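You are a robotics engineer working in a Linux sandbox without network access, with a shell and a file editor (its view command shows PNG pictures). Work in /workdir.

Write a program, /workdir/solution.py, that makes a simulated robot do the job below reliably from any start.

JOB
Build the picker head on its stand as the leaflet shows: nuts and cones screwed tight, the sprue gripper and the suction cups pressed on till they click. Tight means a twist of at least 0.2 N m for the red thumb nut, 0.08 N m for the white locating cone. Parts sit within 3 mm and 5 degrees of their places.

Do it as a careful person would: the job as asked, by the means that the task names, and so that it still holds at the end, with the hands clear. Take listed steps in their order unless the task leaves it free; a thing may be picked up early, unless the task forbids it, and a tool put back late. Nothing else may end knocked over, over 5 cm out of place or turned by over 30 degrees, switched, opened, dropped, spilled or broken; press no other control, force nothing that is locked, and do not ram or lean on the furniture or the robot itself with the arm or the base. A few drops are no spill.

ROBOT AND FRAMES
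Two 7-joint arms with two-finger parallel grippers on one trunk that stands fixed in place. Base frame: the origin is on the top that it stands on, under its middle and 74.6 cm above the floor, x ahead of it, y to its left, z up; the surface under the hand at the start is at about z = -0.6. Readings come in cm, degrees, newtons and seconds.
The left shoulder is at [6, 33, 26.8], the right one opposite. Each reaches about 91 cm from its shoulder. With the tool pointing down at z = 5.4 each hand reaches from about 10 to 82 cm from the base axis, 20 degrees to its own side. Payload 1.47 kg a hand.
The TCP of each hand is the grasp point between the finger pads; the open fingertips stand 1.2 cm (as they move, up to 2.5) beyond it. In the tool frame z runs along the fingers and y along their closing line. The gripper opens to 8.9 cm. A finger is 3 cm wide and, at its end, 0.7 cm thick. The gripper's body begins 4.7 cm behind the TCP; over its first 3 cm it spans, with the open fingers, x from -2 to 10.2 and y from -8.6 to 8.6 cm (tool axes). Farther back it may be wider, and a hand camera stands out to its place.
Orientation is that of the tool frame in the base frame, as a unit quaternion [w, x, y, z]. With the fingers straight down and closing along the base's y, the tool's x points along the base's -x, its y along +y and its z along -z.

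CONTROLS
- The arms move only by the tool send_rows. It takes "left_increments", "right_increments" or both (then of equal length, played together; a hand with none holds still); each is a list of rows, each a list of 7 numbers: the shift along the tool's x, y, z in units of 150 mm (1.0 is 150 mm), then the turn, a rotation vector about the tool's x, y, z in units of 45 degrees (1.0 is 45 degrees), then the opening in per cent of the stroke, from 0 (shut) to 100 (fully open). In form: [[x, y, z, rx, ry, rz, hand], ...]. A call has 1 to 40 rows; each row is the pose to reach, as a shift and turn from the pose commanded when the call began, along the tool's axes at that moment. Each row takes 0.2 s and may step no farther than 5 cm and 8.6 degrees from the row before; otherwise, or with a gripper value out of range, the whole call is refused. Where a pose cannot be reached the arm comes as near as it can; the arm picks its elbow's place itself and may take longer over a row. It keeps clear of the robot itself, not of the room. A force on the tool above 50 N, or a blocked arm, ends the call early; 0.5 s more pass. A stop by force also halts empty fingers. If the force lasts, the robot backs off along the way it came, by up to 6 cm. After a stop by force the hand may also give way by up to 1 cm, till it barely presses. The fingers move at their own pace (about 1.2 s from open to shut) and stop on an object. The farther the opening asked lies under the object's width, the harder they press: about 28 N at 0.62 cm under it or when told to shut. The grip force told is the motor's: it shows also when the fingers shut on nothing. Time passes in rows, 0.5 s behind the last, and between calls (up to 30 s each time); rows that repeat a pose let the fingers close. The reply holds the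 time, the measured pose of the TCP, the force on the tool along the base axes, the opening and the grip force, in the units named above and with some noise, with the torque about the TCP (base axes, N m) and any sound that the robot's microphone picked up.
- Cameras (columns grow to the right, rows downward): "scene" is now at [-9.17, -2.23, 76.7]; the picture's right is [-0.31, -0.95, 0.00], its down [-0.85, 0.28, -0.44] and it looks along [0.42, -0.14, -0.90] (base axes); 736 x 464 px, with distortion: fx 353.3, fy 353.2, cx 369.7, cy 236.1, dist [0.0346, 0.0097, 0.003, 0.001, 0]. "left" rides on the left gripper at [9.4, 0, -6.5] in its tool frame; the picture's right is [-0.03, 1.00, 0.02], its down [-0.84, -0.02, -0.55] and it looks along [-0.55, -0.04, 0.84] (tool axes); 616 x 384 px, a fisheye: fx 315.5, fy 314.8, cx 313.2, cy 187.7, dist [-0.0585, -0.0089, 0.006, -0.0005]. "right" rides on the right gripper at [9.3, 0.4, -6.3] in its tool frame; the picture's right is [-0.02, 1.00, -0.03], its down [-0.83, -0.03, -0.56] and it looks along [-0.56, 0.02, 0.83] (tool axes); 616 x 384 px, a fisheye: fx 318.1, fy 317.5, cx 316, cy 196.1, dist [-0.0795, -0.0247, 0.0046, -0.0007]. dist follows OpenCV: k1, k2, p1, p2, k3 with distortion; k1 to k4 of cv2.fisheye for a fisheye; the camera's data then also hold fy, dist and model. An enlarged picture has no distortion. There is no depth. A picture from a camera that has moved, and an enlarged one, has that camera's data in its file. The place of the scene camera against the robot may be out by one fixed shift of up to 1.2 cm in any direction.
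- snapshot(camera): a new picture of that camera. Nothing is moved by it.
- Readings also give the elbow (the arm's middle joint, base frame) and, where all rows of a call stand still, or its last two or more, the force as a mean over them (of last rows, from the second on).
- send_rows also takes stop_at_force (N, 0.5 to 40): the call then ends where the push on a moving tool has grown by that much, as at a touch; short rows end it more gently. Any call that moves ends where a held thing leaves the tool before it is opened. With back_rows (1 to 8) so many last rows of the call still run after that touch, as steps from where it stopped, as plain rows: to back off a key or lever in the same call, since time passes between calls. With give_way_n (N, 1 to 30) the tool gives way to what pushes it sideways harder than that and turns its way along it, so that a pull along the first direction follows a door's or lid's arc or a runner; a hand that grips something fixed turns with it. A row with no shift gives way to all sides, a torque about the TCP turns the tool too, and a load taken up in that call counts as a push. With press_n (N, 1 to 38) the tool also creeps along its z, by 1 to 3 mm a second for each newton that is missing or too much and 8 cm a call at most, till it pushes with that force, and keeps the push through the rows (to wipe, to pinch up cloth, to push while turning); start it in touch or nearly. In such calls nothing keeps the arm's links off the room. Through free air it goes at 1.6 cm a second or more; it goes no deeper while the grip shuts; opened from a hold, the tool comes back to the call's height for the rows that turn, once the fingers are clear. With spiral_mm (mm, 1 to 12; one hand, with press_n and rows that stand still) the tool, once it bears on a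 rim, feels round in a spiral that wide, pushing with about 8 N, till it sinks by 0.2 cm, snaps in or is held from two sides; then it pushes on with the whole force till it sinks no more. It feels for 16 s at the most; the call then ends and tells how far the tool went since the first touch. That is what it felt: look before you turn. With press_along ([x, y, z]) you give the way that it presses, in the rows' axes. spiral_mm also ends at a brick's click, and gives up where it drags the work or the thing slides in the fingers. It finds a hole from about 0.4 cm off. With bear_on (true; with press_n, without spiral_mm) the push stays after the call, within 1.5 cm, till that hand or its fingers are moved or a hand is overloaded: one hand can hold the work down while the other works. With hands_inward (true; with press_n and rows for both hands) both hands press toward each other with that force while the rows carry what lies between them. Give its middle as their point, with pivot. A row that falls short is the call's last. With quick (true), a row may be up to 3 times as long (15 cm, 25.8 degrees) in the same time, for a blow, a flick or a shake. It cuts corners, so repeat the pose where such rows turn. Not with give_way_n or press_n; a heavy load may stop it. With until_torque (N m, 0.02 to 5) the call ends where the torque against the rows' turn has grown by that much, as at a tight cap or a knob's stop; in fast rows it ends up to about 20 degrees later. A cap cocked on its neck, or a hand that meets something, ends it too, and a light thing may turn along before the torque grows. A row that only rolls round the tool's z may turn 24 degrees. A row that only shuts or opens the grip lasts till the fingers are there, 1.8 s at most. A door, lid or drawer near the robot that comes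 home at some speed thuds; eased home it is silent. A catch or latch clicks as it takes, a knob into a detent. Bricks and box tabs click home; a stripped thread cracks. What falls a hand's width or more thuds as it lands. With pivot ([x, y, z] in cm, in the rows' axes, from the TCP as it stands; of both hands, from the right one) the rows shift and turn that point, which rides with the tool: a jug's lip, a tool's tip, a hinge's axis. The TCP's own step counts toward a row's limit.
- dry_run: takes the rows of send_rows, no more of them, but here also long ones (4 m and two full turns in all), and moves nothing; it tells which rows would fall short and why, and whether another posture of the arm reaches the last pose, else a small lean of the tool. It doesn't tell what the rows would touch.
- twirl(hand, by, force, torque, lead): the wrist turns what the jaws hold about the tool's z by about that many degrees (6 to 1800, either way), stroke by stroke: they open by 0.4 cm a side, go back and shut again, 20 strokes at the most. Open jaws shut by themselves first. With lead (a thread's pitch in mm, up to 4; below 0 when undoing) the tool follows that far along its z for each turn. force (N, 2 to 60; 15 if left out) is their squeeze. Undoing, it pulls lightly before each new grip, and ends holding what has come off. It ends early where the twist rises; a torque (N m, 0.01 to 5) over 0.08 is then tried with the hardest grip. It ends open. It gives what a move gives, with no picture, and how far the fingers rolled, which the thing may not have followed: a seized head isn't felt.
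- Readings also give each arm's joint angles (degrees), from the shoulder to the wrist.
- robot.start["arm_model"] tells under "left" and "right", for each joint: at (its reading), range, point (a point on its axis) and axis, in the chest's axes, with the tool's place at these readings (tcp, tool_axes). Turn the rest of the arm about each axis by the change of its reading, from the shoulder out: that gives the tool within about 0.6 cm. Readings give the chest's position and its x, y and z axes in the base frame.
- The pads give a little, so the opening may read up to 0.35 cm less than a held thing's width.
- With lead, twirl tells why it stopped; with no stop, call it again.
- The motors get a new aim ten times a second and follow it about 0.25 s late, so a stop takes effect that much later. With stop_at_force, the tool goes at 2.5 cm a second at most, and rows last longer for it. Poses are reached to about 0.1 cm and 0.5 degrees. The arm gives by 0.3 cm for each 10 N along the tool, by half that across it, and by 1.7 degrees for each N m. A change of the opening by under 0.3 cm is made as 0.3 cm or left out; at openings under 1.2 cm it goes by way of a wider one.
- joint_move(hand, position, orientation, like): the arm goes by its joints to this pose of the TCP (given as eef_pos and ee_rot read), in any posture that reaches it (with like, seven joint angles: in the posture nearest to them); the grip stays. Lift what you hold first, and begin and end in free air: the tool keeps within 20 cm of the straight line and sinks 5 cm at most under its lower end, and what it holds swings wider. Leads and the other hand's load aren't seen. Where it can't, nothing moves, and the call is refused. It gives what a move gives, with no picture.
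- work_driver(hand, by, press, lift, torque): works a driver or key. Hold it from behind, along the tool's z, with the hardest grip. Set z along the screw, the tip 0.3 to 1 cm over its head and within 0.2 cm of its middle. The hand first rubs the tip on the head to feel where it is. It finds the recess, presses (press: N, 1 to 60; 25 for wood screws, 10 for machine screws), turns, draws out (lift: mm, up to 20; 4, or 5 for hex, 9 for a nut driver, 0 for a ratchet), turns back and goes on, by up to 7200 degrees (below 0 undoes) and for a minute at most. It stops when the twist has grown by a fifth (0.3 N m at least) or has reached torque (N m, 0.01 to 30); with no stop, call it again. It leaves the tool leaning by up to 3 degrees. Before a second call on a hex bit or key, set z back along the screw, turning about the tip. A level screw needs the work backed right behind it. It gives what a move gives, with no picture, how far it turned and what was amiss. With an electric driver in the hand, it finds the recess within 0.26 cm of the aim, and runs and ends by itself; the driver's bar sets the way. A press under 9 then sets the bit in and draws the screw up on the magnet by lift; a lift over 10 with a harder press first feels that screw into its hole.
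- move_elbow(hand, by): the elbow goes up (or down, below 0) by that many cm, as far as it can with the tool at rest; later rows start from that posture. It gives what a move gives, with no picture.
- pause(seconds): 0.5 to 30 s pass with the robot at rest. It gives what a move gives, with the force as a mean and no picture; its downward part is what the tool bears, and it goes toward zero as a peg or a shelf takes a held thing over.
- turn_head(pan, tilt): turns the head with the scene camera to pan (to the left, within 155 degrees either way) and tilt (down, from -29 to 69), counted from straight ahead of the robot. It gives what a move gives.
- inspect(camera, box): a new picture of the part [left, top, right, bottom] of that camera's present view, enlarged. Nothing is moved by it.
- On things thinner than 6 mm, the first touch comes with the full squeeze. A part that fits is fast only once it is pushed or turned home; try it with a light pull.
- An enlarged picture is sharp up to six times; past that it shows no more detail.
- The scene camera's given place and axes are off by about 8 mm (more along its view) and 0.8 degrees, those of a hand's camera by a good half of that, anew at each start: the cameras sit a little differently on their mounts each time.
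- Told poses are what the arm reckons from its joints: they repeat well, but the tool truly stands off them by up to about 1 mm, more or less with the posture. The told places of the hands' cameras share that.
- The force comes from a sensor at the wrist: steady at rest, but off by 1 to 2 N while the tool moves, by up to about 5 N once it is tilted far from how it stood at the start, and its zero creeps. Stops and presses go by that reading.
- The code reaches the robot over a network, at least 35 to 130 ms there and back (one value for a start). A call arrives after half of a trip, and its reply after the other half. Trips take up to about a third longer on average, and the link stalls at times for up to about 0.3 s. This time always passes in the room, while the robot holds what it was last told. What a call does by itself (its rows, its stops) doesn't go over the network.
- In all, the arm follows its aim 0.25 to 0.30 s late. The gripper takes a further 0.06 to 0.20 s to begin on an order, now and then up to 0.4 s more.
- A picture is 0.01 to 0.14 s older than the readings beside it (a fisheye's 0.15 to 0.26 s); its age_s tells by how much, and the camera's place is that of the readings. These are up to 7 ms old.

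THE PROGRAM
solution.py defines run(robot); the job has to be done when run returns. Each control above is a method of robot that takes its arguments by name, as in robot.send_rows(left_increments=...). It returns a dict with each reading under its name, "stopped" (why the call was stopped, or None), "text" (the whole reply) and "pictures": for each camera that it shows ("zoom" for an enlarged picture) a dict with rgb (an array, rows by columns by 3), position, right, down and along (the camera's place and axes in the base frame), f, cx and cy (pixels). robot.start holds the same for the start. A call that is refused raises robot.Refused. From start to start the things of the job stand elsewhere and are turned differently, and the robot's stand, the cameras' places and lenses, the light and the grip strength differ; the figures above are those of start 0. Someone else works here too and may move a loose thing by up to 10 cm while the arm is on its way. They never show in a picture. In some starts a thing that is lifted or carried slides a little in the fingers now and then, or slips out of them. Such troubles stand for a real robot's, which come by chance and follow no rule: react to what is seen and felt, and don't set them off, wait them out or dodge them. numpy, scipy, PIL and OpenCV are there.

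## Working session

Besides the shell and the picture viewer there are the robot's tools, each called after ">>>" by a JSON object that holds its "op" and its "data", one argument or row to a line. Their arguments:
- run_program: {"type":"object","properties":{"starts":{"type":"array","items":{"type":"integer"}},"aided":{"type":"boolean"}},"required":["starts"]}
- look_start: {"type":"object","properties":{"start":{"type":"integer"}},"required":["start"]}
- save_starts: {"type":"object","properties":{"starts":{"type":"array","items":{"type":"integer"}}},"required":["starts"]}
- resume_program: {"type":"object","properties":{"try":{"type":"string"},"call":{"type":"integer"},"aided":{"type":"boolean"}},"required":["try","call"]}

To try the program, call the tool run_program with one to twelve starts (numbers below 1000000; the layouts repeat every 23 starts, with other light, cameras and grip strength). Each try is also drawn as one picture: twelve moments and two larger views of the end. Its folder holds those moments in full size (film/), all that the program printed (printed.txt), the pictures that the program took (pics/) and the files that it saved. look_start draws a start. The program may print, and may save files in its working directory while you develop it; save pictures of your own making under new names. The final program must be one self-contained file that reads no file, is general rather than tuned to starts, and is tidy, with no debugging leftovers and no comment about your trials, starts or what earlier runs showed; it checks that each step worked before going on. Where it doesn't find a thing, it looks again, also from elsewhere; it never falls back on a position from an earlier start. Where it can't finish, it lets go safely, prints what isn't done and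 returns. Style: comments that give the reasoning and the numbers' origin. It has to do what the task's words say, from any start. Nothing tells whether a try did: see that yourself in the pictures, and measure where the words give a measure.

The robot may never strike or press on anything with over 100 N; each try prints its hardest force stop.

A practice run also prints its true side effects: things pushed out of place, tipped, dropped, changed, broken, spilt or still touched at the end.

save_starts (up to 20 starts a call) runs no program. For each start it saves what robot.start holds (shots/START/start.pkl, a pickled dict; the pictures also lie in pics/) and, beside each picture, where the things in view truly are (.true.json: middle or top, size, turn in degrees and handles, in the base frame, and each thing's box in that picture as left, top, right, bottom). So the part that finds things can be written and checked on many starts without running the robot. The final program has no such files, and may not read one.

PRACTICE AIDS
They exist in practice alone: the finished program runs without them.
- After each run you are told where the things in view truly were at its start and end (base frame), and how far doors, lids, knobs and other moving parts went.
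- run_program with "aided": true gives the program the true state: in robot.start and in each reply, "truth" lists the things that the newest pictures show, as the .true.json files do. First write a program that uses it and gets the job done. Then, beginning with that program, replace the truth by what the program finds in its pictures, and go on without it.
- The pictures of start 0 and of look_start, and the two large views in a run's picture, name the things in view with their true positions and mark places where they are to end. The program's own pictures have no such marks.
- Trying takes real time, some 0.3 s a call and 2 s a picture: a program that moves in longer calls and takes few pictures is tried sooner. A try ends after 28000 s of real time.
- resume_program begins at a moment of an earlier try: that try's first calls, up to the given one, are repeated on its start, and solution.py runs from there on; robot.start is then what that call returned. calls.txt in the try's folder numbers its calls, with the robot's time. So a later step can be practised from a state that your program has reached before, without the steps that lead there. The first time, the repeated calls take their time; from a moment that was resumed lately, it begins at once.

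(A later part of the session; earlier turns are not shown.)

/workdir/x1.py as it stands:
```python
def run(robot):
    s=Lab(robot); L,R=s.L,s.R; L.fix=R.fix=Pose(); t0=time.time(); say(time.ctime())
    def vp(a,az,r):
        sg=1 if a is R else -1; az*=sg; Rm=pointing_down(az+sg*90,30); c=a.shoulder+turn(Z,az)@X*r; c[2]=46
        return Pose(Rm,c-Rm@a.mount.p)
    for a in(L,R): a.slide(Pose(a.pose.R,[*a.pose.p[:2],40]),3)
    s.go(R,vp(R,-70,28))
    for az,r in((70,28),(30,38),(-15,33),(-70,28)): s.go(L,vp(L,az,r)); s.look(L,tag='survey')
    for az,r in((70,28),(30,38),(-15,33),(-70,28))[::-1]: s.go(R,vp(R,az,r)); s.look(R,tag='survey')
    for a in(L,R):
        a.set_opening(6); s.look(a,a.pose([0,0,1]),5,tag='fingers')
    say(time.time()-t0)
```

>>> {"op": "run_program", "data": {
  "starts": [0,2,4,6,9,10,11,5],
  "aided": true
}}

```text
start 0: the program ran to its end; ended at 41 s after 35 calls; force stops 0; side effects: none; picture: runs/009_start0/film.png
truly, at the start (base frame, cm): aluminium rail middle [12.2, -12.2, 0.4], turned -62.0 degrees; aluminium rail middle [39.9, 1.8, 0.4], turned 99.0 degrees; brass cup stem middle [44.2, -32.7, 1.7], turned 104.0 degrees; brass cup stem middle [25.2, -52.1, 1.7], turned -31.0 degrees; brass cup stem middle [26.0, -38.4, 1.7], turned 128.0 degrees; brass cup stem middle [38.0, -29.2, 1.7], turned 24.0 degrees; red thumb nut middle [25.7, -26.3, 0.2], turned 30.0 degrees; white locating cone middle [37.6, -18.0, 0.4], turned 56.0 degrees; red thumb nut middle [16.0, -46.4, 0.2], turned 168.0 degrees; white locating cone middle [31.0, -2.9, 0.4], turned 62.0 degrees; blue suction cup middle [22.6, 14.0, 0.6], turned 105.0 degrees; blue suction cup middle [31.7, -28.3, 0.6], turned 29.0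 degrees; blue suction cup middle [21.8, -8.9, 0.6], turned -5.0 degrees; blue suction cup middle [29.4, -42.8, 0.6], turned -91.0 degrees; sprue gripper middle [37.3, -56.9, 0.4], turned -48.0 degrees; leaflet middle [58.9, -7.8, 13.4], turned -96.0 degrees
truly, at the end (base frame, cm): aluminium rail middle [12.2, -12.2, 0.4], turned -62.0 degrees; aluminium rail middle [39.9, 1.8, 0.4], turned 99.0 degrees; brass cup stem middle [44.2, -32.7, 1.7], turned 104.0 degrees; brass cup stem middle [25.2, -52.1, 1.7], turned -31.0 degrees; brass cup stem middle [26.0, -38.4, 1.7], turned 128.0 degrees; brass cup stem middle [38.0, -29.2, 1.7], turned 24.0 degrees; red thumb nut middle [25.7, -26.3, 0.2], turned 30.0 degrees; white locating cone middle [37.6, -18.0, 0.4], turned 56.0 degrees; red thumb nut middle [16.0, -46.4, 0.2], turned 168.0 degrees; white locating cone middle [31.0, -2.9, 0.4], turned 62.0 degrees; blue suction cup middle [22.6, 14.0, 0.6], turned 105.0 degrees; blue suction cup middle [31.7, -28.3, 0.6], turned 29.0 degrees; blue suction cup middle [21.8, -8.9, 0.6], turned -5.0 degrees; blue suction cup middle [29.4, -42.8, 0.6], turned -91.0 degrees; sprue gripper middle [37.3, -56.9, 0.4], turned -48.0 degrees

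start 2: the program ran to its end; ended at 40 s after 35 calls; force stops 3, the hardest at 57 N; side effects: none; picture: runs/009_start2/film.png
truly, at the start (base frame, cm): aluminium rail middle [47.4, 27.4, 0.4], turned -140.0 degrees; aluminium rail middle [42.3, 47.9, 0.4], turned 133.0 degrees; brass cup stem middle [20.2, 10.1, 1.9], turned -63.0 degrees; brass cup stem middle [23.1, -29.6, 1.9], turned 74.0 degrees; brass cup stem middle [11.7, 11.9, 1.9], turned 176.0 degrees; brass cup stem middle [-7.7, 7.5, 1.9], turned -104.0 degrees; red thumb nut middle [21.9, 28.1, 0.2], turned -113.0 degrees; white locating cone middle [32.8, 8.5, 0.4], turned 45.0 degrees; red thumb nut middle [30.9, 24.5, 0.2], turned -30.0 degrees; white locating cone middle [20.5, 38.3, 0.4], turned 63.0 degrees; blue suction cup middle [13.4, 0.8, 0.7], turned -146.0 degrees; blue suction cup middle [34.1, 21.1, 0.7], turned -60.0 degrees; blue suction cup middle [18.1, 24.4, 0.7], turned 174.0 degrees; blue suction cup middle [21.3, 5.0, 0.7], turned 5.0 degrees; sprue gripper middle [32.4, -22.3, 0.4], turned 170.0 degrees; leaflet middle [53.6, 0.2, 13.1], turned -131.0 degrees
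truly, at the end (base frame, cm): aluminium rail middle [47.4, 27.4, 0.4], turned -140.0 degrees; aluminium rail middle [42.3, 47.9, 0.4], turned 133.0 degrees; brass cup stem middle [20.2, 10.1, 1.9], turned -63.0 degrees; brass cup stem middle [23.1, -29.6, 1.9], turned 74.0 degrees; brass cup stem middle [11.7, 11.9, 1.9], turned 176.0 degrees; brass cup stem middle [-7.7, 7.5, 1.9], turned -104.0 degrees; red thumb nut middle [21.9, 28.1, 0.2], turned -113.0 degrees; white locating cone middle [32.8, 8.5, 0.4], turned 45.0 degrees; red thumb nut middle [30.9, 24.5, 0.2], turned -30.0 degrees; white locating cone middle [20.5, 38.3, 0.4], turned 63.0 degrees; blue suction cup middle [13.4, 0.8, 0.7], turned -146.0 degrees; blue suction cup middle [34.1, 21.1, 0.7], turned -60.0 degrees; blue suction cup middle [18.1, 24.4, 0.7], turned 174.0 degrees; blue suction cup middle [21.3, 5.0, 0.7], turned 5.0 degrees; sprue gripper middle [32.4, -22.3, 0.4], turned 170.0 degrees; stem rack middle [15.7, -6.7, 0.9], turned -141.0 degrees

start 4: the program ran to its end; ended at 40 s after 35 calls; force stops 0; side effects: none; picture: runs/009_start4/film.png
truly, at the start (base frame, cm): aluminium rail middle [27.5, -4.0, 0.9], turned 35.0 degrees; aluminium rail middle [21.2, 12.6, 0.9], turned 51.0 degrees; brass cup stem middle [28.0, -21.9, 2.2], turned 94.0 degrees; brass cup stem middle [37.4, -44.6, 2.2], turned -149.0 degrees; brass cup stem middle [15.4, -22.1, 2.2], turned -125.0 degrees; brass cup stem middle [5.0, -42.9, 2.2], turned -94.0 degrees; red thumb nut middle [22.5, -26.0, 0.7], turned 165.0 degrees; white locating cone middle [47.6, 6.7, 0.9], turned 34.0 degrees; red thumb nut middle [29.4, -13.6, 0.7], turned -88.0 degrees; white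 locating cone middle [5.7, 15.0, 0.9], turned -47.0 degrees; blue suction cup middle [5.8, -21.1, 1.1], turned 84.0 degrees; blue suction cup middle [29.5, 13.7, 1.1], turned -180.0 degrees; blue suction cup middle [23.5, -43.4, 1.1], turned -178.0 degrees; blue suction cup middle [28.0, -59.9, 1.1], turned 137.0 degrees; sprue gripper middle [10.8, -42.3, 0.9], turned -168.0 degrees; leaflet middle [52.3, -27.0, 14.1], turned -90.0 degrees
truly, at the end (base frame, cm): aluminium rail middle [27.5, -4.0, 0.9], turned 35.0 degrees; aluminium rail middle [21.2, 12.6, 0.9], turned 51.0 degrees; brass cup stem middle [28.0, -21.9, 2.2], turned 94.0 degrees; brass cup stem middle [37.4, -44.6, 2.2], turned -149.0 degrees; brass cup stem middle [15.4, -22.1, 2.2], turned -125.0 degrees; red thumb nut middle [22.5, -26.0, 0.7], turned 165.0 degrees; white locating cone middle [47.6, 6.7, 0.9], turned 34.0 degrees; red thumb nut middle [29.4, -13.6, 0.7], turned -88.0 degrees; white locating cone middle [5.7, 15.0, 0.9], turned -47.0 degrees; blue suction cup middle [5.8, -21.1, 1.1], turned 84.0 degrees; blue suction cup middle [29.5, 13.7, 1.1], turned -180.0 degrees; blue suction cup middle [23.5, -43.4, 1.1], turned -178.0 degrees; blue suction cup middle [28.0, -59.9, 1.1], turned 137.0 degrees; sprue gripper middle [10.8, -42.3, 0.9], turned -168.0 degrees

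start 6: the program ran to its end; ended at 45 s after 37 calls; force stops 0; side effects: none; picture: runs/009_start6/film.png
truly, at the start (base frame, cm): aluminium rail middle [17.2, 21.5, 0.5], turned -26.0 degrees; aluminium rail middle [36.0, 18.9, 0.5], turned -97.0 degrees; brass cup stem middle [30.0, -21.9, 1.8], turned -8.0 degrees; brass cup stem middle [11.4, -0.5, 1.8], turned 18.0 degrees; brass cup stem middle [40.5, -12.9, 1.8], turned 128.0 degrees; brass cup stem middle [24.5, -33.1, 1.8], turned 5.0 degrees; red thumb nut middle [8.0, -22.3, 0.3], turned 96.0 degrees; white locating cone middle [28.8, -16.5, 0.5], turned -72.0 degrees; red thumb nut middle [31.5, -12.7, 0.3], turned -3.0 degrees; white locating cone middle [13.5, -7.1, 0.5], turned -22.0 degrees; blue suction cup middle [47.3, -44.0, 0.8], turned 100.0 degrees; blue suction cup middle [39.1, -1.8, 0.8], turned 138.0 degrees; blue suction cup middle [2.0, 20.7, 0.8], turned -9.0 degrees; blue suction cup middle [21.3, -15.6, 0.8], turned 23.0 degrees; sprue gripper middle [17.0, -24.1, 0.5], turned -70.0 degrees; leaflet middle [53.7, -1.4, 13.8], turned -81.0 degrees
truly, at the end (base frame, cm): aluminium rail middle [17.2, 21.5, 0.5], turned -26.0 degrees; aluminium rail middle [36.0, 18.9, 0.5], turned -97.0 degrees; brass cup stem middle [30.0, -21.9, 1.8], turned -8.0 degrees; brass cup stem middle [11.4, -0.5, 1.8], turned 18.0 degrees; brass cup stem middle [40.5, -12.9, 1.8], turned 128.0 degrees; brass cup stem middle [24.5, -33.1, 1.8], turned 5.0 degrees; red thumb nut middle [8.0, -22.3, 0.3], turned 96.0 degrees; white locating cone middle [28.8, -16.5, 0.5], turned -72.0 degrees; red thumb nut middle [31.5, -12.7, 0.3], turned -3.0 degrees; white locating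 cone middle [13.5, -7.1, 0.5], turned -22.0 degrees; blue suction cup middle [47.3, -44.0, 0.8], turned 100.0 degrees; blue suction cup middle [39.1, -1.8, 0.8], turned 138.0 degrees; blue suction cup middle [2.0, 20.7, 0.8], turned -9.0 degrees; blue suction cup middle [21.3, -15.6, 0.8], turned 23.0 degrees; sprue gripper middle [17.0, -24.1, 0.5], turned -70.0 degrees

start 9: the program ran to its end; ended at 39 s after 35 calls; force stops 0; side effects: none; picture: runs/009_start9/film.png
truly, at the start (base frame, cm): aluminium rail middle [37.4, -7.0, 0.4], turned -70.0 degrees; aluminium rail middle [36.7, 19.0, 0.4], turned -101.0 degrees; brass cup stem middle [6.0, -54.9, 1.8], turned 142.0 degrees; brass cup stem middle [17.3, -50.6, 1.8], turned -132.0 degrees; brass cup stem middle [24.6, -36.2, 1.8], turned -85.0 degrees; brass cup stem middle [25.4, -50.2, 1.8], turned -81.0 degrees; red thumb nut middle [41.3, -29.1, 0.2], turned 61.0 degrees; white locating cone middle [10.0, -21.5, 0.4], turned 99.0 degrees; red thumb nut middle [16.7, -37.5, 0.2], turned 138.0 degrees; white locating cone middle [32.6, -28.4, 0.4], turned -107.0 degrees; blue suction cup middle [23.3, -42.9, 0.7], turned -4.0 degrees; blue suction cup middle [9.8, 14.4, 0.7], turned -73.0 degrees; blue suction cup middle [47.4, -46.0, 0.7], turned 5.0 degrees; blue suction cup middle [15.9, -31.5, 0.7], turned -116.0 degrees; sprue gripper middle [6.9, 7.2, 0.4], turned 83.0 degrees; leaflet middle [56.7, -16.2, 13.6], turned -92.0 degrees
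truly, at the end (base frame, cm): aluminium rail middle [37.4, -7.0, 0.4], turned -70.0 degrees; aluminium rail middle [36.7, 19.0, 0.4], turned -101.0 degrees; brass cup stem middle [17.3, -50.6, 1.8], turned -132.0 degrees; brass cup stem middle [24.6, -36.2, 1.8], turned -85.0 degrees; brass cup stem middle [25.4, -50.2, 1.8], turned -81.0 degrees; red thumb nut middle [41.3, -29.1, 0.2], turned 61.0 degrees; white locating cone middle [10.0, -21.5, 0.4], turned 99.0 degrees; red thumb nut middle [16.7, -37.5, 0.2], turned 138.0 degrees; white locating cone middle [32.6, -28.4, 0.4], turned -107.0 degrees; blue suction cup middle [23.3, -42.9, 0.7], turned -4.0 degrees; blue suction cup middle [9.8, 14.4, 0.7], turned -73.0 degrees; blue suction cup middle [47.4, -46.0, 0.7], turned 5.0 degrees; blue suction cup middle [15.9, -31.5, 0.7], turned -116.0 degrees; sprue gripper middle [6.9, 7.2, 0.4], turned 83.0 degrees

start 10: the program ran to its end; ended at 43 s after 35 calls; force stops 0; side effects: none; picture: runs/009_start10/film.png
truly, at the start (base frame, cm): aluminium rail middle [32.0, -0.8, 0.7], turned -49.0 degrees; aluminium rail middle [10.7, 4.2, 0.7], turned 111.0 degrees; brass cup stem middle [38.4, -19.3, 2.1], turned 73.0 degrees; brass cup stem middle [30.0, -55.7, 2.1], turned -14.0 degrees; brass cup stem middle [46.0, -31.2, 2.1], turned -156.0 degrees; brass cup stem middle [30.4, -33.7, 2.1], turned 118.0 degrees; red thumb nut middle [6.0, 22.8, 0.5], turned 37.0 degrees; white locating cone middle [41.8, 20.3, 0.7], turned -166.0 degrees; red thumb nut middle [22.4, -20.5, 0.5], turned 174.0 degrees; white locating cone middle [22.2, 16.2, 0.7], turned -168.0 degrees; blue suction cup middle [31.8, -17.1, 1.0], turned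 -45.0 degrees; blue suction cup middle [47.5, -35.9, 1.0], turned -126.0 degrees; blue suction cup middle [22.8, -45.1, 1.0], turned 147.0 degrees; blue suction cup middle [18.8, -24.3, 1.0], turned 3.0 degrees; sprue gripper middle [14.1, -14.3, 0.7], turned -95.0 degrees; stem rack middle [37.4, -37.0, 1.1], turned -81.0 degrees
truly, at the end (base frame, cm): aluminium rail middle [32.0, -0.8, 0.7], turned -49.0 degrees; aluminium rail middle [10.7, 4.2, 0.7], turned 111.0 degrees; brass cup stem middle [38.4, -19.3, 2.1], turned 73.0 degrees; brass cup stem middle [30.0, -55.7, 2.1], turned -14.0 degrees; brass cup stem middle [46.0, -31.2, 2.1], turned -156.0 degrees; brass cup stem middle [30.4, -33.7, 2.1], turned 118.0 degrees; red thumb nut middle [6.0, 22.8, 0.5], turned 37.0 degrees; white locating cone middle [41.8, 20.3, 0.7], turned -166.0 degrees; red thumb nut middle [22.4, -20.5, 0.5], turned 174.0 degrees; white locating cone middle [22.2, 16.2, 0.7], turned -168.0 degrees; blue suction cup middle [31.8, -17.1, 1.0], turned -45.0 degrees; blue suction cup middle [47.5, -35.9, 1.0], turned -126.0 degrees; blue suction cup middle [22.8, -45.1, 1.0], turned 147.0 degrees; blue suction cup middle [18.8, -24.3, 1.0], turned 3.0 degrees; sprue gripper middle [14.1, -14.3, 0.7], turned -95.0 degrees

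start 11: the program ran to its end; ended at 42 s after 35 calls; force stops 0; side effects: none; picture: runs/009_start11/film.png
truly, at the start (base frame, cm): aluminium rail middle [43.4, 9.5, 0.2], turned 147.0 degrees; aluminium rail middle [14.0, 9.6, 0.2], turned -89.0 degrees; brass cup stem middle [27.0, -8.4, 1.5], turned 50.0 degrees; brass cup stem middle [32.9, -27.7, 1.5], turned 14.0 degrees; brass cup stem middle [31.5, -31.0, 1.5], turned 49.0 degrees; brass cup stem middle [34.3, -34.5, 1.5], turned -103.0 degrees; red thumb nut middle [24.4, -32.5, 0.0], turned -168.0 degrees; white locating cone middle [22.8, 7.4, 0.2], turned 59.0 degrees; red thumb nut middle [29.9, -39.6, 0.0], turned -126.0 degrees; white locating cone middle [23.6, -45.3, 0.2], turned 75.0 degrees; blue suction cup middle [32.7, -47.9, 0.4], turned -94.0 degrees; blue suction cup middle [28.7, 13.9, 0.4], turned 177.0 degrees; blue suction cup middle [13.0, -10.2, 0.4], turned 167.0 degrees; blue suction cup middle [43.6, -54.3, 0.4], turned 23.0 degrees; sprue gripper middle [16.7, 27.9, 0.2], turned -171.0 degrees; stem rack middle [42.1, -41.9, 0.6], turned -108.0 degrees
truly, at the end (base frame, cm): aluminium rail middle [43.4, 9.5, 0.2], turned 147.0 degrees; aluminium rail middle [14.0, 9.6, 0.2], turned -89.0 degrees; brass cup stem middle [27.0, -8.4, 1.5], turned 50.0 degrees; brass cup stem middle [32.9, -27.7, 1.5], turned 14.0 degrees; brass cup stem middle [31.5, -31.0, 1.5], turned 49.0 degrees; brass cup stem middle [34.3, -34.5, 1.5], turned -103.0 degrees; red thumb nut middle [24.4, -32.5, 0.0], turned -168.0 degrees; white locating cone middle [22.8, 7.4, 0.2], turned 59.0 degrees; red thumb nut middle [29.9, -39.6, 0.0], turned -126.0 degrees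; white locating cone middle [23.6, -45.3, 0.2], turned 75.0 degrees; blue suction cup middle [32.7, -47.9, 0.4], turned -94.0 degrees; blue suction cup middle [28.7, 13.9, 0.4], turned 177.0 degrees; blue suction cup middle [13.0, -10.2, 0.4], turned 167.0 degrees; blue suction cup middle [43.6, -54.3, 0.4], turned 23.0 degrees; sprue gripper middle [16.7, 27.9, 0.2], turned -171.0 degrees

start 5: the program ran to its end; ended at 40 s after 35 calls; force stops 0; side effects: none; picture: runs/009_start5/film.png
truly, at the start (base frame, cm): aluminium rail middle [41.4, 17.8, 0.5], turned -99.0 degrees; aluminium rail middle [20.3, 17.9, 0.5], turned -75.0 degrees; brass cup stem middle [40.0, -21.9, 2.0], turned -10.0 degrees; brass cup stem middle [48.9, -46.5, 2.0], turned -177.0 degrees; brass cup stem middle [37.1, -17.1, 2.0], turned -79.0 degrees; brass cup stem middle [24.8, -49.4, 2.0], turned -27.0 degrees; red thumb nut middle [32.9, -62.4, 0.3], turned -152.0 degrees; white locating cone middle [38.7, -1.2, 0.5], turned -100.0 degrees; red thumb nut middle [14.1, -24.1, 0.3], turned 126.0 degrees; white locating cone middle [11.7, -16.1, 0.5], turned -14.0 degrees; blue suction cup middle [28.6, -6.9, 0.8], turned 20.0 degrees; blue suction cup middle [22.6, -33.9, 0.8], turned 155.0 degrees; blue suction cup middle [39.0, -10.0, 0.8], turned 55.0 degrees; blue suction cup middle [29.0, -39.4, 0.8], turned -50.0 degrees; sprue gripper middle [16.3, -42.0, 0.5], turned 178.0 degrees; leaflet middle [59.1, -17.3, 12.8], turned -99.0 degrees
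truly, at the end (base frame, cm): aluminium rail middle [41.4, 17.8, 0.5], turned -99.0 degrees; aluminium rail middle [20.3, 17.9, 0.5], turned -75.0 degrees; brass cup stem middle [40.0, -21.9, 2.0], turned -10.0 degrees; brass cup stem middle [48.9, -46.5, 2.0], turned -177.0 degrees; brass cup stem middle [37.1, -17.1, 2.0], turned -79.0 degrees; brass cup stem middle [24.8, -49.4, 2.0], turned -27.0 degrees; red thumb nut middle [32.9, -62.4, 0.3], turned -152.0 degrees; white locating cone middle [38.7, -1.2, 0.5], turned -100.0 degrees; red thumb nut middle [14.1, -24.1, 0.3], turned 126.0 degrees; white locating cone middle [11.7, -16.1, 0.5], turned -14.0 degrees; blue suction cup middle [28.6, -6.9, 0.8], turned 20.0 degrees; blue suction cup middle [22.6, -33.9, 0.8], turned 155.0 degrees; blue suction cup middle [39.0, -10.0, 0.8], turned 55.0 degrees; blue suction cup middle [29.0, -39.4, 0.8], turned -50.0 degrees; sprue gripper middle [16.3, -42.0, 0.5], turned 178.0 degrees
```

```bash
cd /workdir; for D in $(ls -d runs/* | tail -8); do echo $D $(head -1 $D/log.txt) $(tail -1 $D/log.txt); done; cat $D/log.txt
```

```text
runs/009_start0 Mon Jan 4 12:42:34 2027 26.408647775650024
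runs/009_start10 Mon Jan 4 12:42:36 2027 27.927452325820923
runs/009_start11 Mon Jan 4 12:42:22 2027 28.584872007369995
runs/009_start2 Mon Jan 4 12:42:24 2027 29.383294820785522
runs/009_start4 Mon Jan 4 12:42:23 2027 28.39438033103943
runs/009_start5 Mon Jan 4 12:42:24 2027 27.019214630126953
runs/009_start6 Mon Jan 4 12:42:35 2027 29.284560441970825
runs/009_start9 Mon Jan 4 12:42:35 2027 26.33526587486267
Mon Jan  4 12:42:35 2027
   go [-37. -28.  -0. 124. -25. 101. 121.] [-38. -28.   0. 124. -25. 100. 121.] 0.05 elbow 0.1
   go [103. -30.   0. 125. -25. 101. 121.] [ 97. -30.   4. 125. -24. 100. 119.] 0.02 elbow 1.3
   go [ 55. -13.   0. 111. -27.  95. 116.] [ 53. -13.   2. 111. -27.  94. 115.] 0.08 elbow 0.2
   go [ 13. -21.   0. 119. -26.  97. 118.] [ 13. -21.   0. 119. -26.  97. 118.] 0.08 elbow 0.1
   go [-37. -30.  -0. 125. -25. 101. 121.] [-38. -30.   0. 125. -25. 101. 121.] 0.1 elbow 0.2
   go [-37. -28.  -0. 124. -25. 101. 121.] [-38. -28.   0. 123. -25. 100. 121.] 0.05 elbow 0.3
   go [ 13. -20.   0. 117. -26.  97. 118.] [ 12. -20.   0. 117. -26.  97. 118.] 0.1 elbow 0.2
   go [ 55. -11.   0. 110. -27.  95. 116.] [ 52. -11.   2. 110. -27.  94. 115.] 0.12 elbow 0.2
   go [103. -28.   0. 124. -25. 101. 121.] [ 97. -28.   4. 124. -24. 100. 119.] 0.08 elbow 1.2
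26.33526587486267
```

```bash
cd /workdir && ls && wc -l src/*.py xlib.py x1.py dev.py
```

```text
__pycache__
base0.py
build.sh
dev.py
kin0.py
meas.py
meas1.py
meas2.py
mont.py
pics
runs
shots
solution.py
src
start0
t1.py
tmp
tr.py
x1.py
xlib.py
  244 src/a_geometry.py
   59 src/b_shapes.py
  156 src/c_vision.py
  167 src/d_arm.py
   56 xlib.py
   12 x1.py
   25 dev.py
  719 total
```

```bash
cd /workdir && cat src/a_geometry.py src/b_shapes.py
```

```text
import itertools
from dataclasses import dataclass, field, replace

import cv2
import numpy as np
from scipy import ndimage
from scipy.spatial.transform import Rotation

# ---------------------------------------------------------------- geometry

X, Y, Z = np.eye(3)
norm = np.linalg.norm


def unit(v):
    return v / np.maximum(norm(v, axis=-1, keepdims=True), 1e-12)


def turn(axis, degrees):
    """Rotation matrix about a unit axis."""
    return cv2.Rodrigues(np.asarray(axis, float) * np.radians(degrees))[0]


def turn_vector(R):
    """Rotation vector of a matrix, in degrees."""
    return Rotation.from_matrix(R).as_rotvec(degrees=True)


def angle_between(a, b):
    return np.degrees(np.arctan2(norm(np.cross(a, b)), np.dot(a, b)))


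def turn_onto(a, b):
    """The smallest rotation that takes direction a to direction b."""
    return turn(unit(np.cross(a, b)), angle_between(a, b))


def heading(v):
    return np.degrees(np.arctan2(v[1], v[0]))


def wrap(degrees):
    return (degrees + 180) % 360 - 180


def pointing_down(yaw, pitch=0, roll=0):
    """Tool axes with the fingers down; a positive pitch lifts the camera's side."""
    return turn(Z, yaw) @ np.diag([-1.0, 1, -1]) @ turn(Y, pitch) @ turn(X, roll)


class Pose:
    """A rigid placement: axes R and origin p."""

    def __init__(self, R=np.eye(3), p=(0, 0, 0)):
        self.R, self.p = np.array(R, float), np.array(p, float)

    def __matmul__(self, other):
        return Pose(self.R @ other.R, self.R @ other.p + self.p)

    def __call__(self, points):
        return np.asarray(points) @ self.R.T + self.p

    def local(self, points):
        return (np.asarray(points) - self.p) @ self.R

    def inverse(self):
        return Pose(self.R.T, -self.p @ self.R)

    def shifted(self, by):
        return Pose(self.R, self.p + by)

    def turned(self, R, about):
        return Pose(R @ self.R, R @ (self.p - about) + about)

    def nudged(self, step, about=None):
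        """Turned by step[3:6] (degrees) about a point, then shifted by step[:3]."""
        about = self.p if about is None else about
        return self.turned(turn(step[3:6], 1), about).shifted(step[:3])

    def towards(self, other, share):
        step = np.r_[other.p - self.p, turn_vector(other.R @ self.R.T)]
        return self.nudged(step * share)

    @property
    def axis(self):
        return self.R[:, 2]


# ------------------------------------------------------------------ shapes
# Each piece gives points and tangents on the edges that an eye may see. Solid
# pieces also give a signed distance, which serves for hiding and for clearance.

def line_samples(a, b, count):
    a, b = np.asarray(a, float), np.asarray(b, float)
    share = (np.arange(count)[:, None] + 1) / (count + 1)
    return a + share * (b - a), np.tile(unit(b - a), (count, 1))


def ring_samples(centre, radius, count):
    a = np.arange(count) * 2 * np.pi / count
    out = np.c_[np.cos(a), np.sin(a), 0 * a]
    return centre + radius * out, np.cross(Z, out)


class Box:
    def __init__(self, size_x, size_y, z0, z1, at=(0, 0), counts=(12, 12, 12)):
        self.middle = np.array([*at, (z0 + z1) / 2])
        self.half = np.array([size_x, size_y, z1 - z0]) / 2
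        self.counts = counts

    def distance(self, points):
        d = abs(points - self.middle) - self.half
        return norm(np.maximum(d, 0), axis=-1) + np.minimum(d.max(-1), 0)

    def edges(self, eye):
        for k, signs in itertools.product(range(3), itertools.product((-1, 1), repeat=2)):
            ends = [self.middle + self.half * np.insert(signs, k, end) for end in (-1, 1)]
            yield line_samples(*ends, self.counts[k])


class Lathe:
    """A solid turned about z from a profile of (radius, z) corners."""

    def __init__(self, profile, at=(0, 0), count=36, rims=None):
        self.r, self.z = np.array(profile, float).T
        self.at, self.count = np.array([*at, 0.0]), count
        self.rims = range(len(profile)) if rims is None else rims
        self.middle = self.at + Z * (self.z[0] + self.z[-1]) / 2
        self.half = np.array([self.r.max(), self.r.max(), np.ptp(self.z) / 2])

    def distance(self, points):
        r = np.hypot(points[..., 0] - self.at[0], points[..., 1] - self.at[1])
        z = points[..., 2]
        corner_r, corner_z = np.r_[0, self.r, 0], np.r_[self.z[0], self.z, self.z[-1]]
        run, rise = np.diff(corner_r), np.diff(corner_z)
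        dr, dz = r[..., None] - corner_r[:-1], z[..., None] - corner_z[:-1]
        share = np.clip((dr * run + dz * rise) / (run ** 2 + rise ** 2), 0, 1)
        gap = np.hypot(dr - share * run, dz - share * rise).min(-1)
        return np.where(r < np.interp(z, self.z, self.r, left=-1, right=-1), -gap, gap)

    def edges(self, eye):
        for i in self.rims:
            yield ring_samples(self.at + Z * self.z[i], self.r[i], self.count)
        eye = eye - self.at
        for r0, z0, r1, z1 in zip(self.r, self.z, self.r[1:], self.z[1:]):
            if z1 - z0 < 0.25:
                continue
            # A cone's outline runs where the line of sight grazes it.
            cosine = (r0 + (r1 - r0) * (eye[2] - z0) / (z1 - z0)) / max(norm(eye[:2]), 1e-6)
            for side in (-1, 1) if abs(cosine) < 0.9 else ():
                a = np.arctan2(eye[1], eye[0]) + side * np.arccos(cosine)
                out = np.array([np.cos(a), np.sin(a), 0])
                yield line_samples(self.at + r0 * out + z0 * Z, self.at + r1 * out + z1 * Z,
                                   self.count // (3 if z1 - z0 > 0.73 else 8))


class Hole:
    """The rim of a bore along z."""

    def __init__(self, centre, radius, count=24):
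        self.rim = ring_samples(np.array(centre, float), radius, count)

    def edges(self, eye):
        yield self.rim


class Pocket:
    """The rim of a rectangular recess about the z axis."""

    def __init__(self, size_x, size_y, z):
        self.corners = np.array([[-1, -1, 1], [1, -1, 1], [1, 1, 1], [-1, 1, 1]]) * [
            size_x / 2, size_y / 2, z]

    def edges(self, eye):
        for k in range(4):
            yield line_samples(self.corners[k - 1], self.corners[k], 10)


class Shape:
    def __init__(self, solids, marks=()):
        self.solids, self.pieces = solids, [*solids, *marks]
        low = np.min([s.middle - s.half for s in solids], 0)
        high = np.max([s.middle + s.half for s in solids], 0)
        self.middle, self.half = (low + high) / 2, (high - low) / 2

    def distance(self, points, within=3.0):
        """Signed distance, cut off at `within` so that far points cost little."""
        gap = np.full(points.shape[:-1], float(within))
        near = (abs(points - self.middle) < self.half + within).all(-1)
        if near.any():
            points, least = points[near], gap[near]
            for solid in self.solids:
                close = (abs(points - solid.middle) < solid.half + within).all(-1)
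                if close.any():
                    least[close] = np.minimum(least[close], solid.distance(points[close]))
            gap[near] = least
        return gap

    def edges(self, eye):
        points, tangents = zip(*(edge for piece in self.pieces for edge in piece.edges(eye)))
        return np.vstack(points), np.vstack(tangents)


@dataclass(eq=False)
class Body:
    """A shape at a place, in this start's size."""
    shape: Shape
    pose: Pose
    scale: float = 1.0

    @property
    def middle(self):
        return self.point(self.shape.middle)

    @property
    def radius(self):
        return self.scale * norm(self.shape.half)

    def point(self, local):
        return self.pose(self.scale * np.asarray(local, float))

    def at(self, pose):
        return replace(self, pose=pose)

    def distance(self, points, within=3.0):
        local = self.pose.local(points) / self.scale
        return self.scale * self.shape.distance(local, within / self.scale)

    def edges(self, eye):
        points, tangents = self.shape.edges(self.pose.local(eye) / self.scale)
        return points, tangents @ self.pose.R.T


def in_sight(points, eye, bodies):
    """Which points no body hides from the eye; the rays are probed densely at first."""
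    lengths = np.r_[0.04, 0.08, np.arange(0.15, 2, 0.15), np.arange(2, 12, 0.3)]
    to_eye = eye - points
    lengths = np.minimum(lengths, norm(to_eye, axis=1)[:, None])
    probes = points[:, None] + unit(to_eye)[:, None] * lengths[..., None]
    seen = np.ones(len(points), bool)
    for body in bodies:
        if seen.any():
            seen[seen] = body.distance(probes[seen], 0.01).min(1) > -0.006
    return seen
# --------------------------------------------------------------- the parts
# Sizes are in cm, measured from enlarged pictures. The whole kit shares one
# scale factor, which is measured on the stand.

PLATE_HEIGHT = 4.4           # the stand's plate over the bench; its top is the stand's z = 0
RAIL_Y, CONE_X, DOWEL_X, STEM_X = 4.8, 4.4, 3.6, 7.4
STUD_HEIGHT, CONE_STUD_HEIGHT, DOWEL_HEIGHT = 3.95, 1.2, 1.0
SIDES = (-1, 1)


def pin(radius, height, at, count):
    return Lathe([(radius, 0), (radius, height - 0.09), (radius - 0.09, height)], at, count, [0, 2])


PLATE = Box(11.2, 12.4, -1.4, 0, counts=(30, 30, 3))
STAND = Shape([PLATE,
               *(pin(0.39, STUD_HEIGHT, (0, s * RAIL_Y), 24) for s in SIDES),
               *(pin(0.3, CONE_STUD_HEIGHT, (s * CONE_X, 0), 16) for s in SIDES),
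               *(pin(0.295, DOWEL_HEIGHT, (s * DOWEL_X, t * RAIL_Y), 16)
                 for s in SIDES for t in SIDES)],
              [Pocket(2.1, 2.7, 0)])
STAND_FOOT = Shape([Box(12.2, 13.3, -PLATE_HEIGHT, -3.6), Box(11.2, 12.4, -3.6, -1.4)])

RAIL_HOLES = [(0, 0.43), *((s * x, r) for x, r in ((DOWEL_X, 0.325), (STEM_X, 0.53)) for s in SIDES)]
RAIL_SHAPE = Shape([Box(17.6, 2.2, 0, 2, counts=(30, 6, 4))],
                   [Hole((x, 0, z), r) for x, r in RAIL_HOLES for z in (0, 2)])
NUT_SHAPE = Shape([Lathe([(0.8, 0), (0.8, 0.4), (1.26, 0.4), (1.26, 1.6)], count=48, rims=[0, 2, 3])],
                  [Hole((0, 0, z), 0.43, 40) for z in (0, 1.6)])
CONE_SHAPE = Shape([Lathe([(1, 0), (1, 3.8), (0.8, 3.8), (0.8, 4.8), (0.2, 6.6)], count=48,
                          rims=[0, 1, 4])], [Hole((0, 0, 0), 0.33)])
SPRUE_SHAPE = Shape([Box(2, 2.6, 0, 4.6, counts=(10, 14, 20)),
                     *(Box(0.9, 0.6, 4.6, 7, (0, s * 0.7), (4, 3, 8)) for s in SIDES)])
STEM_SHAPE = Shape([Lathe([(0.5, 0), (0.5, 2.4), (0.85, 2.4), (0.85, 3.77), (0.35, 3.77),
                           (0.35, 4.5), (0.255, 4.7)], count=40, rims=[0, 2, 3, 6])])
CUP_SHAPE = Shape([Lathe([(0.95, 0), (0.95, 0.9), (1.2, 1.17), (0.97, 1.45), (1.2, 1.75),
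                          (0.97, 2.0), (1.3, 2.43)], count=56, rims=[0, 2, 4, 6])])


# ---------------------------------------------------------------- the hand
# Its outline is measured from pictures that one hand took of the other.

FULL_OPENING = 8.9


def fingertip(opening):
    """The tips ride on 5.5 cm links: 1.2 cm past the TCP when open, 2.5 at most."""
    return np.sqrt(5.5 ** 2 - (opening / 2 - 0.85) ** 2) - 2.97


def finger_shape(opening):
    tip, gap = fingertip(opening), opening / 2
    knuckle = 4.3 + 0.49 * opening + 0.7 * (opening > 1)
    pieces = [(3.1, gap, gap + 0.68, tip - 4, tip),          # pad
              (1.7, gap, gap + 1.25, tip - 4, tip - 1),      # its backing
              (2.9, gap, gap + 1.7, -4.7, tip - 4),          # hinge
              (1.4, gap, (gap + knuckle) / 2 + 0.8, -4.7, tip - 5),
              (1.4, gap, min(knuckle, 8.6), -8.5, tip - 6)]
    return Shape([Box(width, y1 - y0, z0, z1, (0, s * (y0 + y1) / 2))
                  for width, y0, y1, z0, z1 in pieces for s in SIDES])
```

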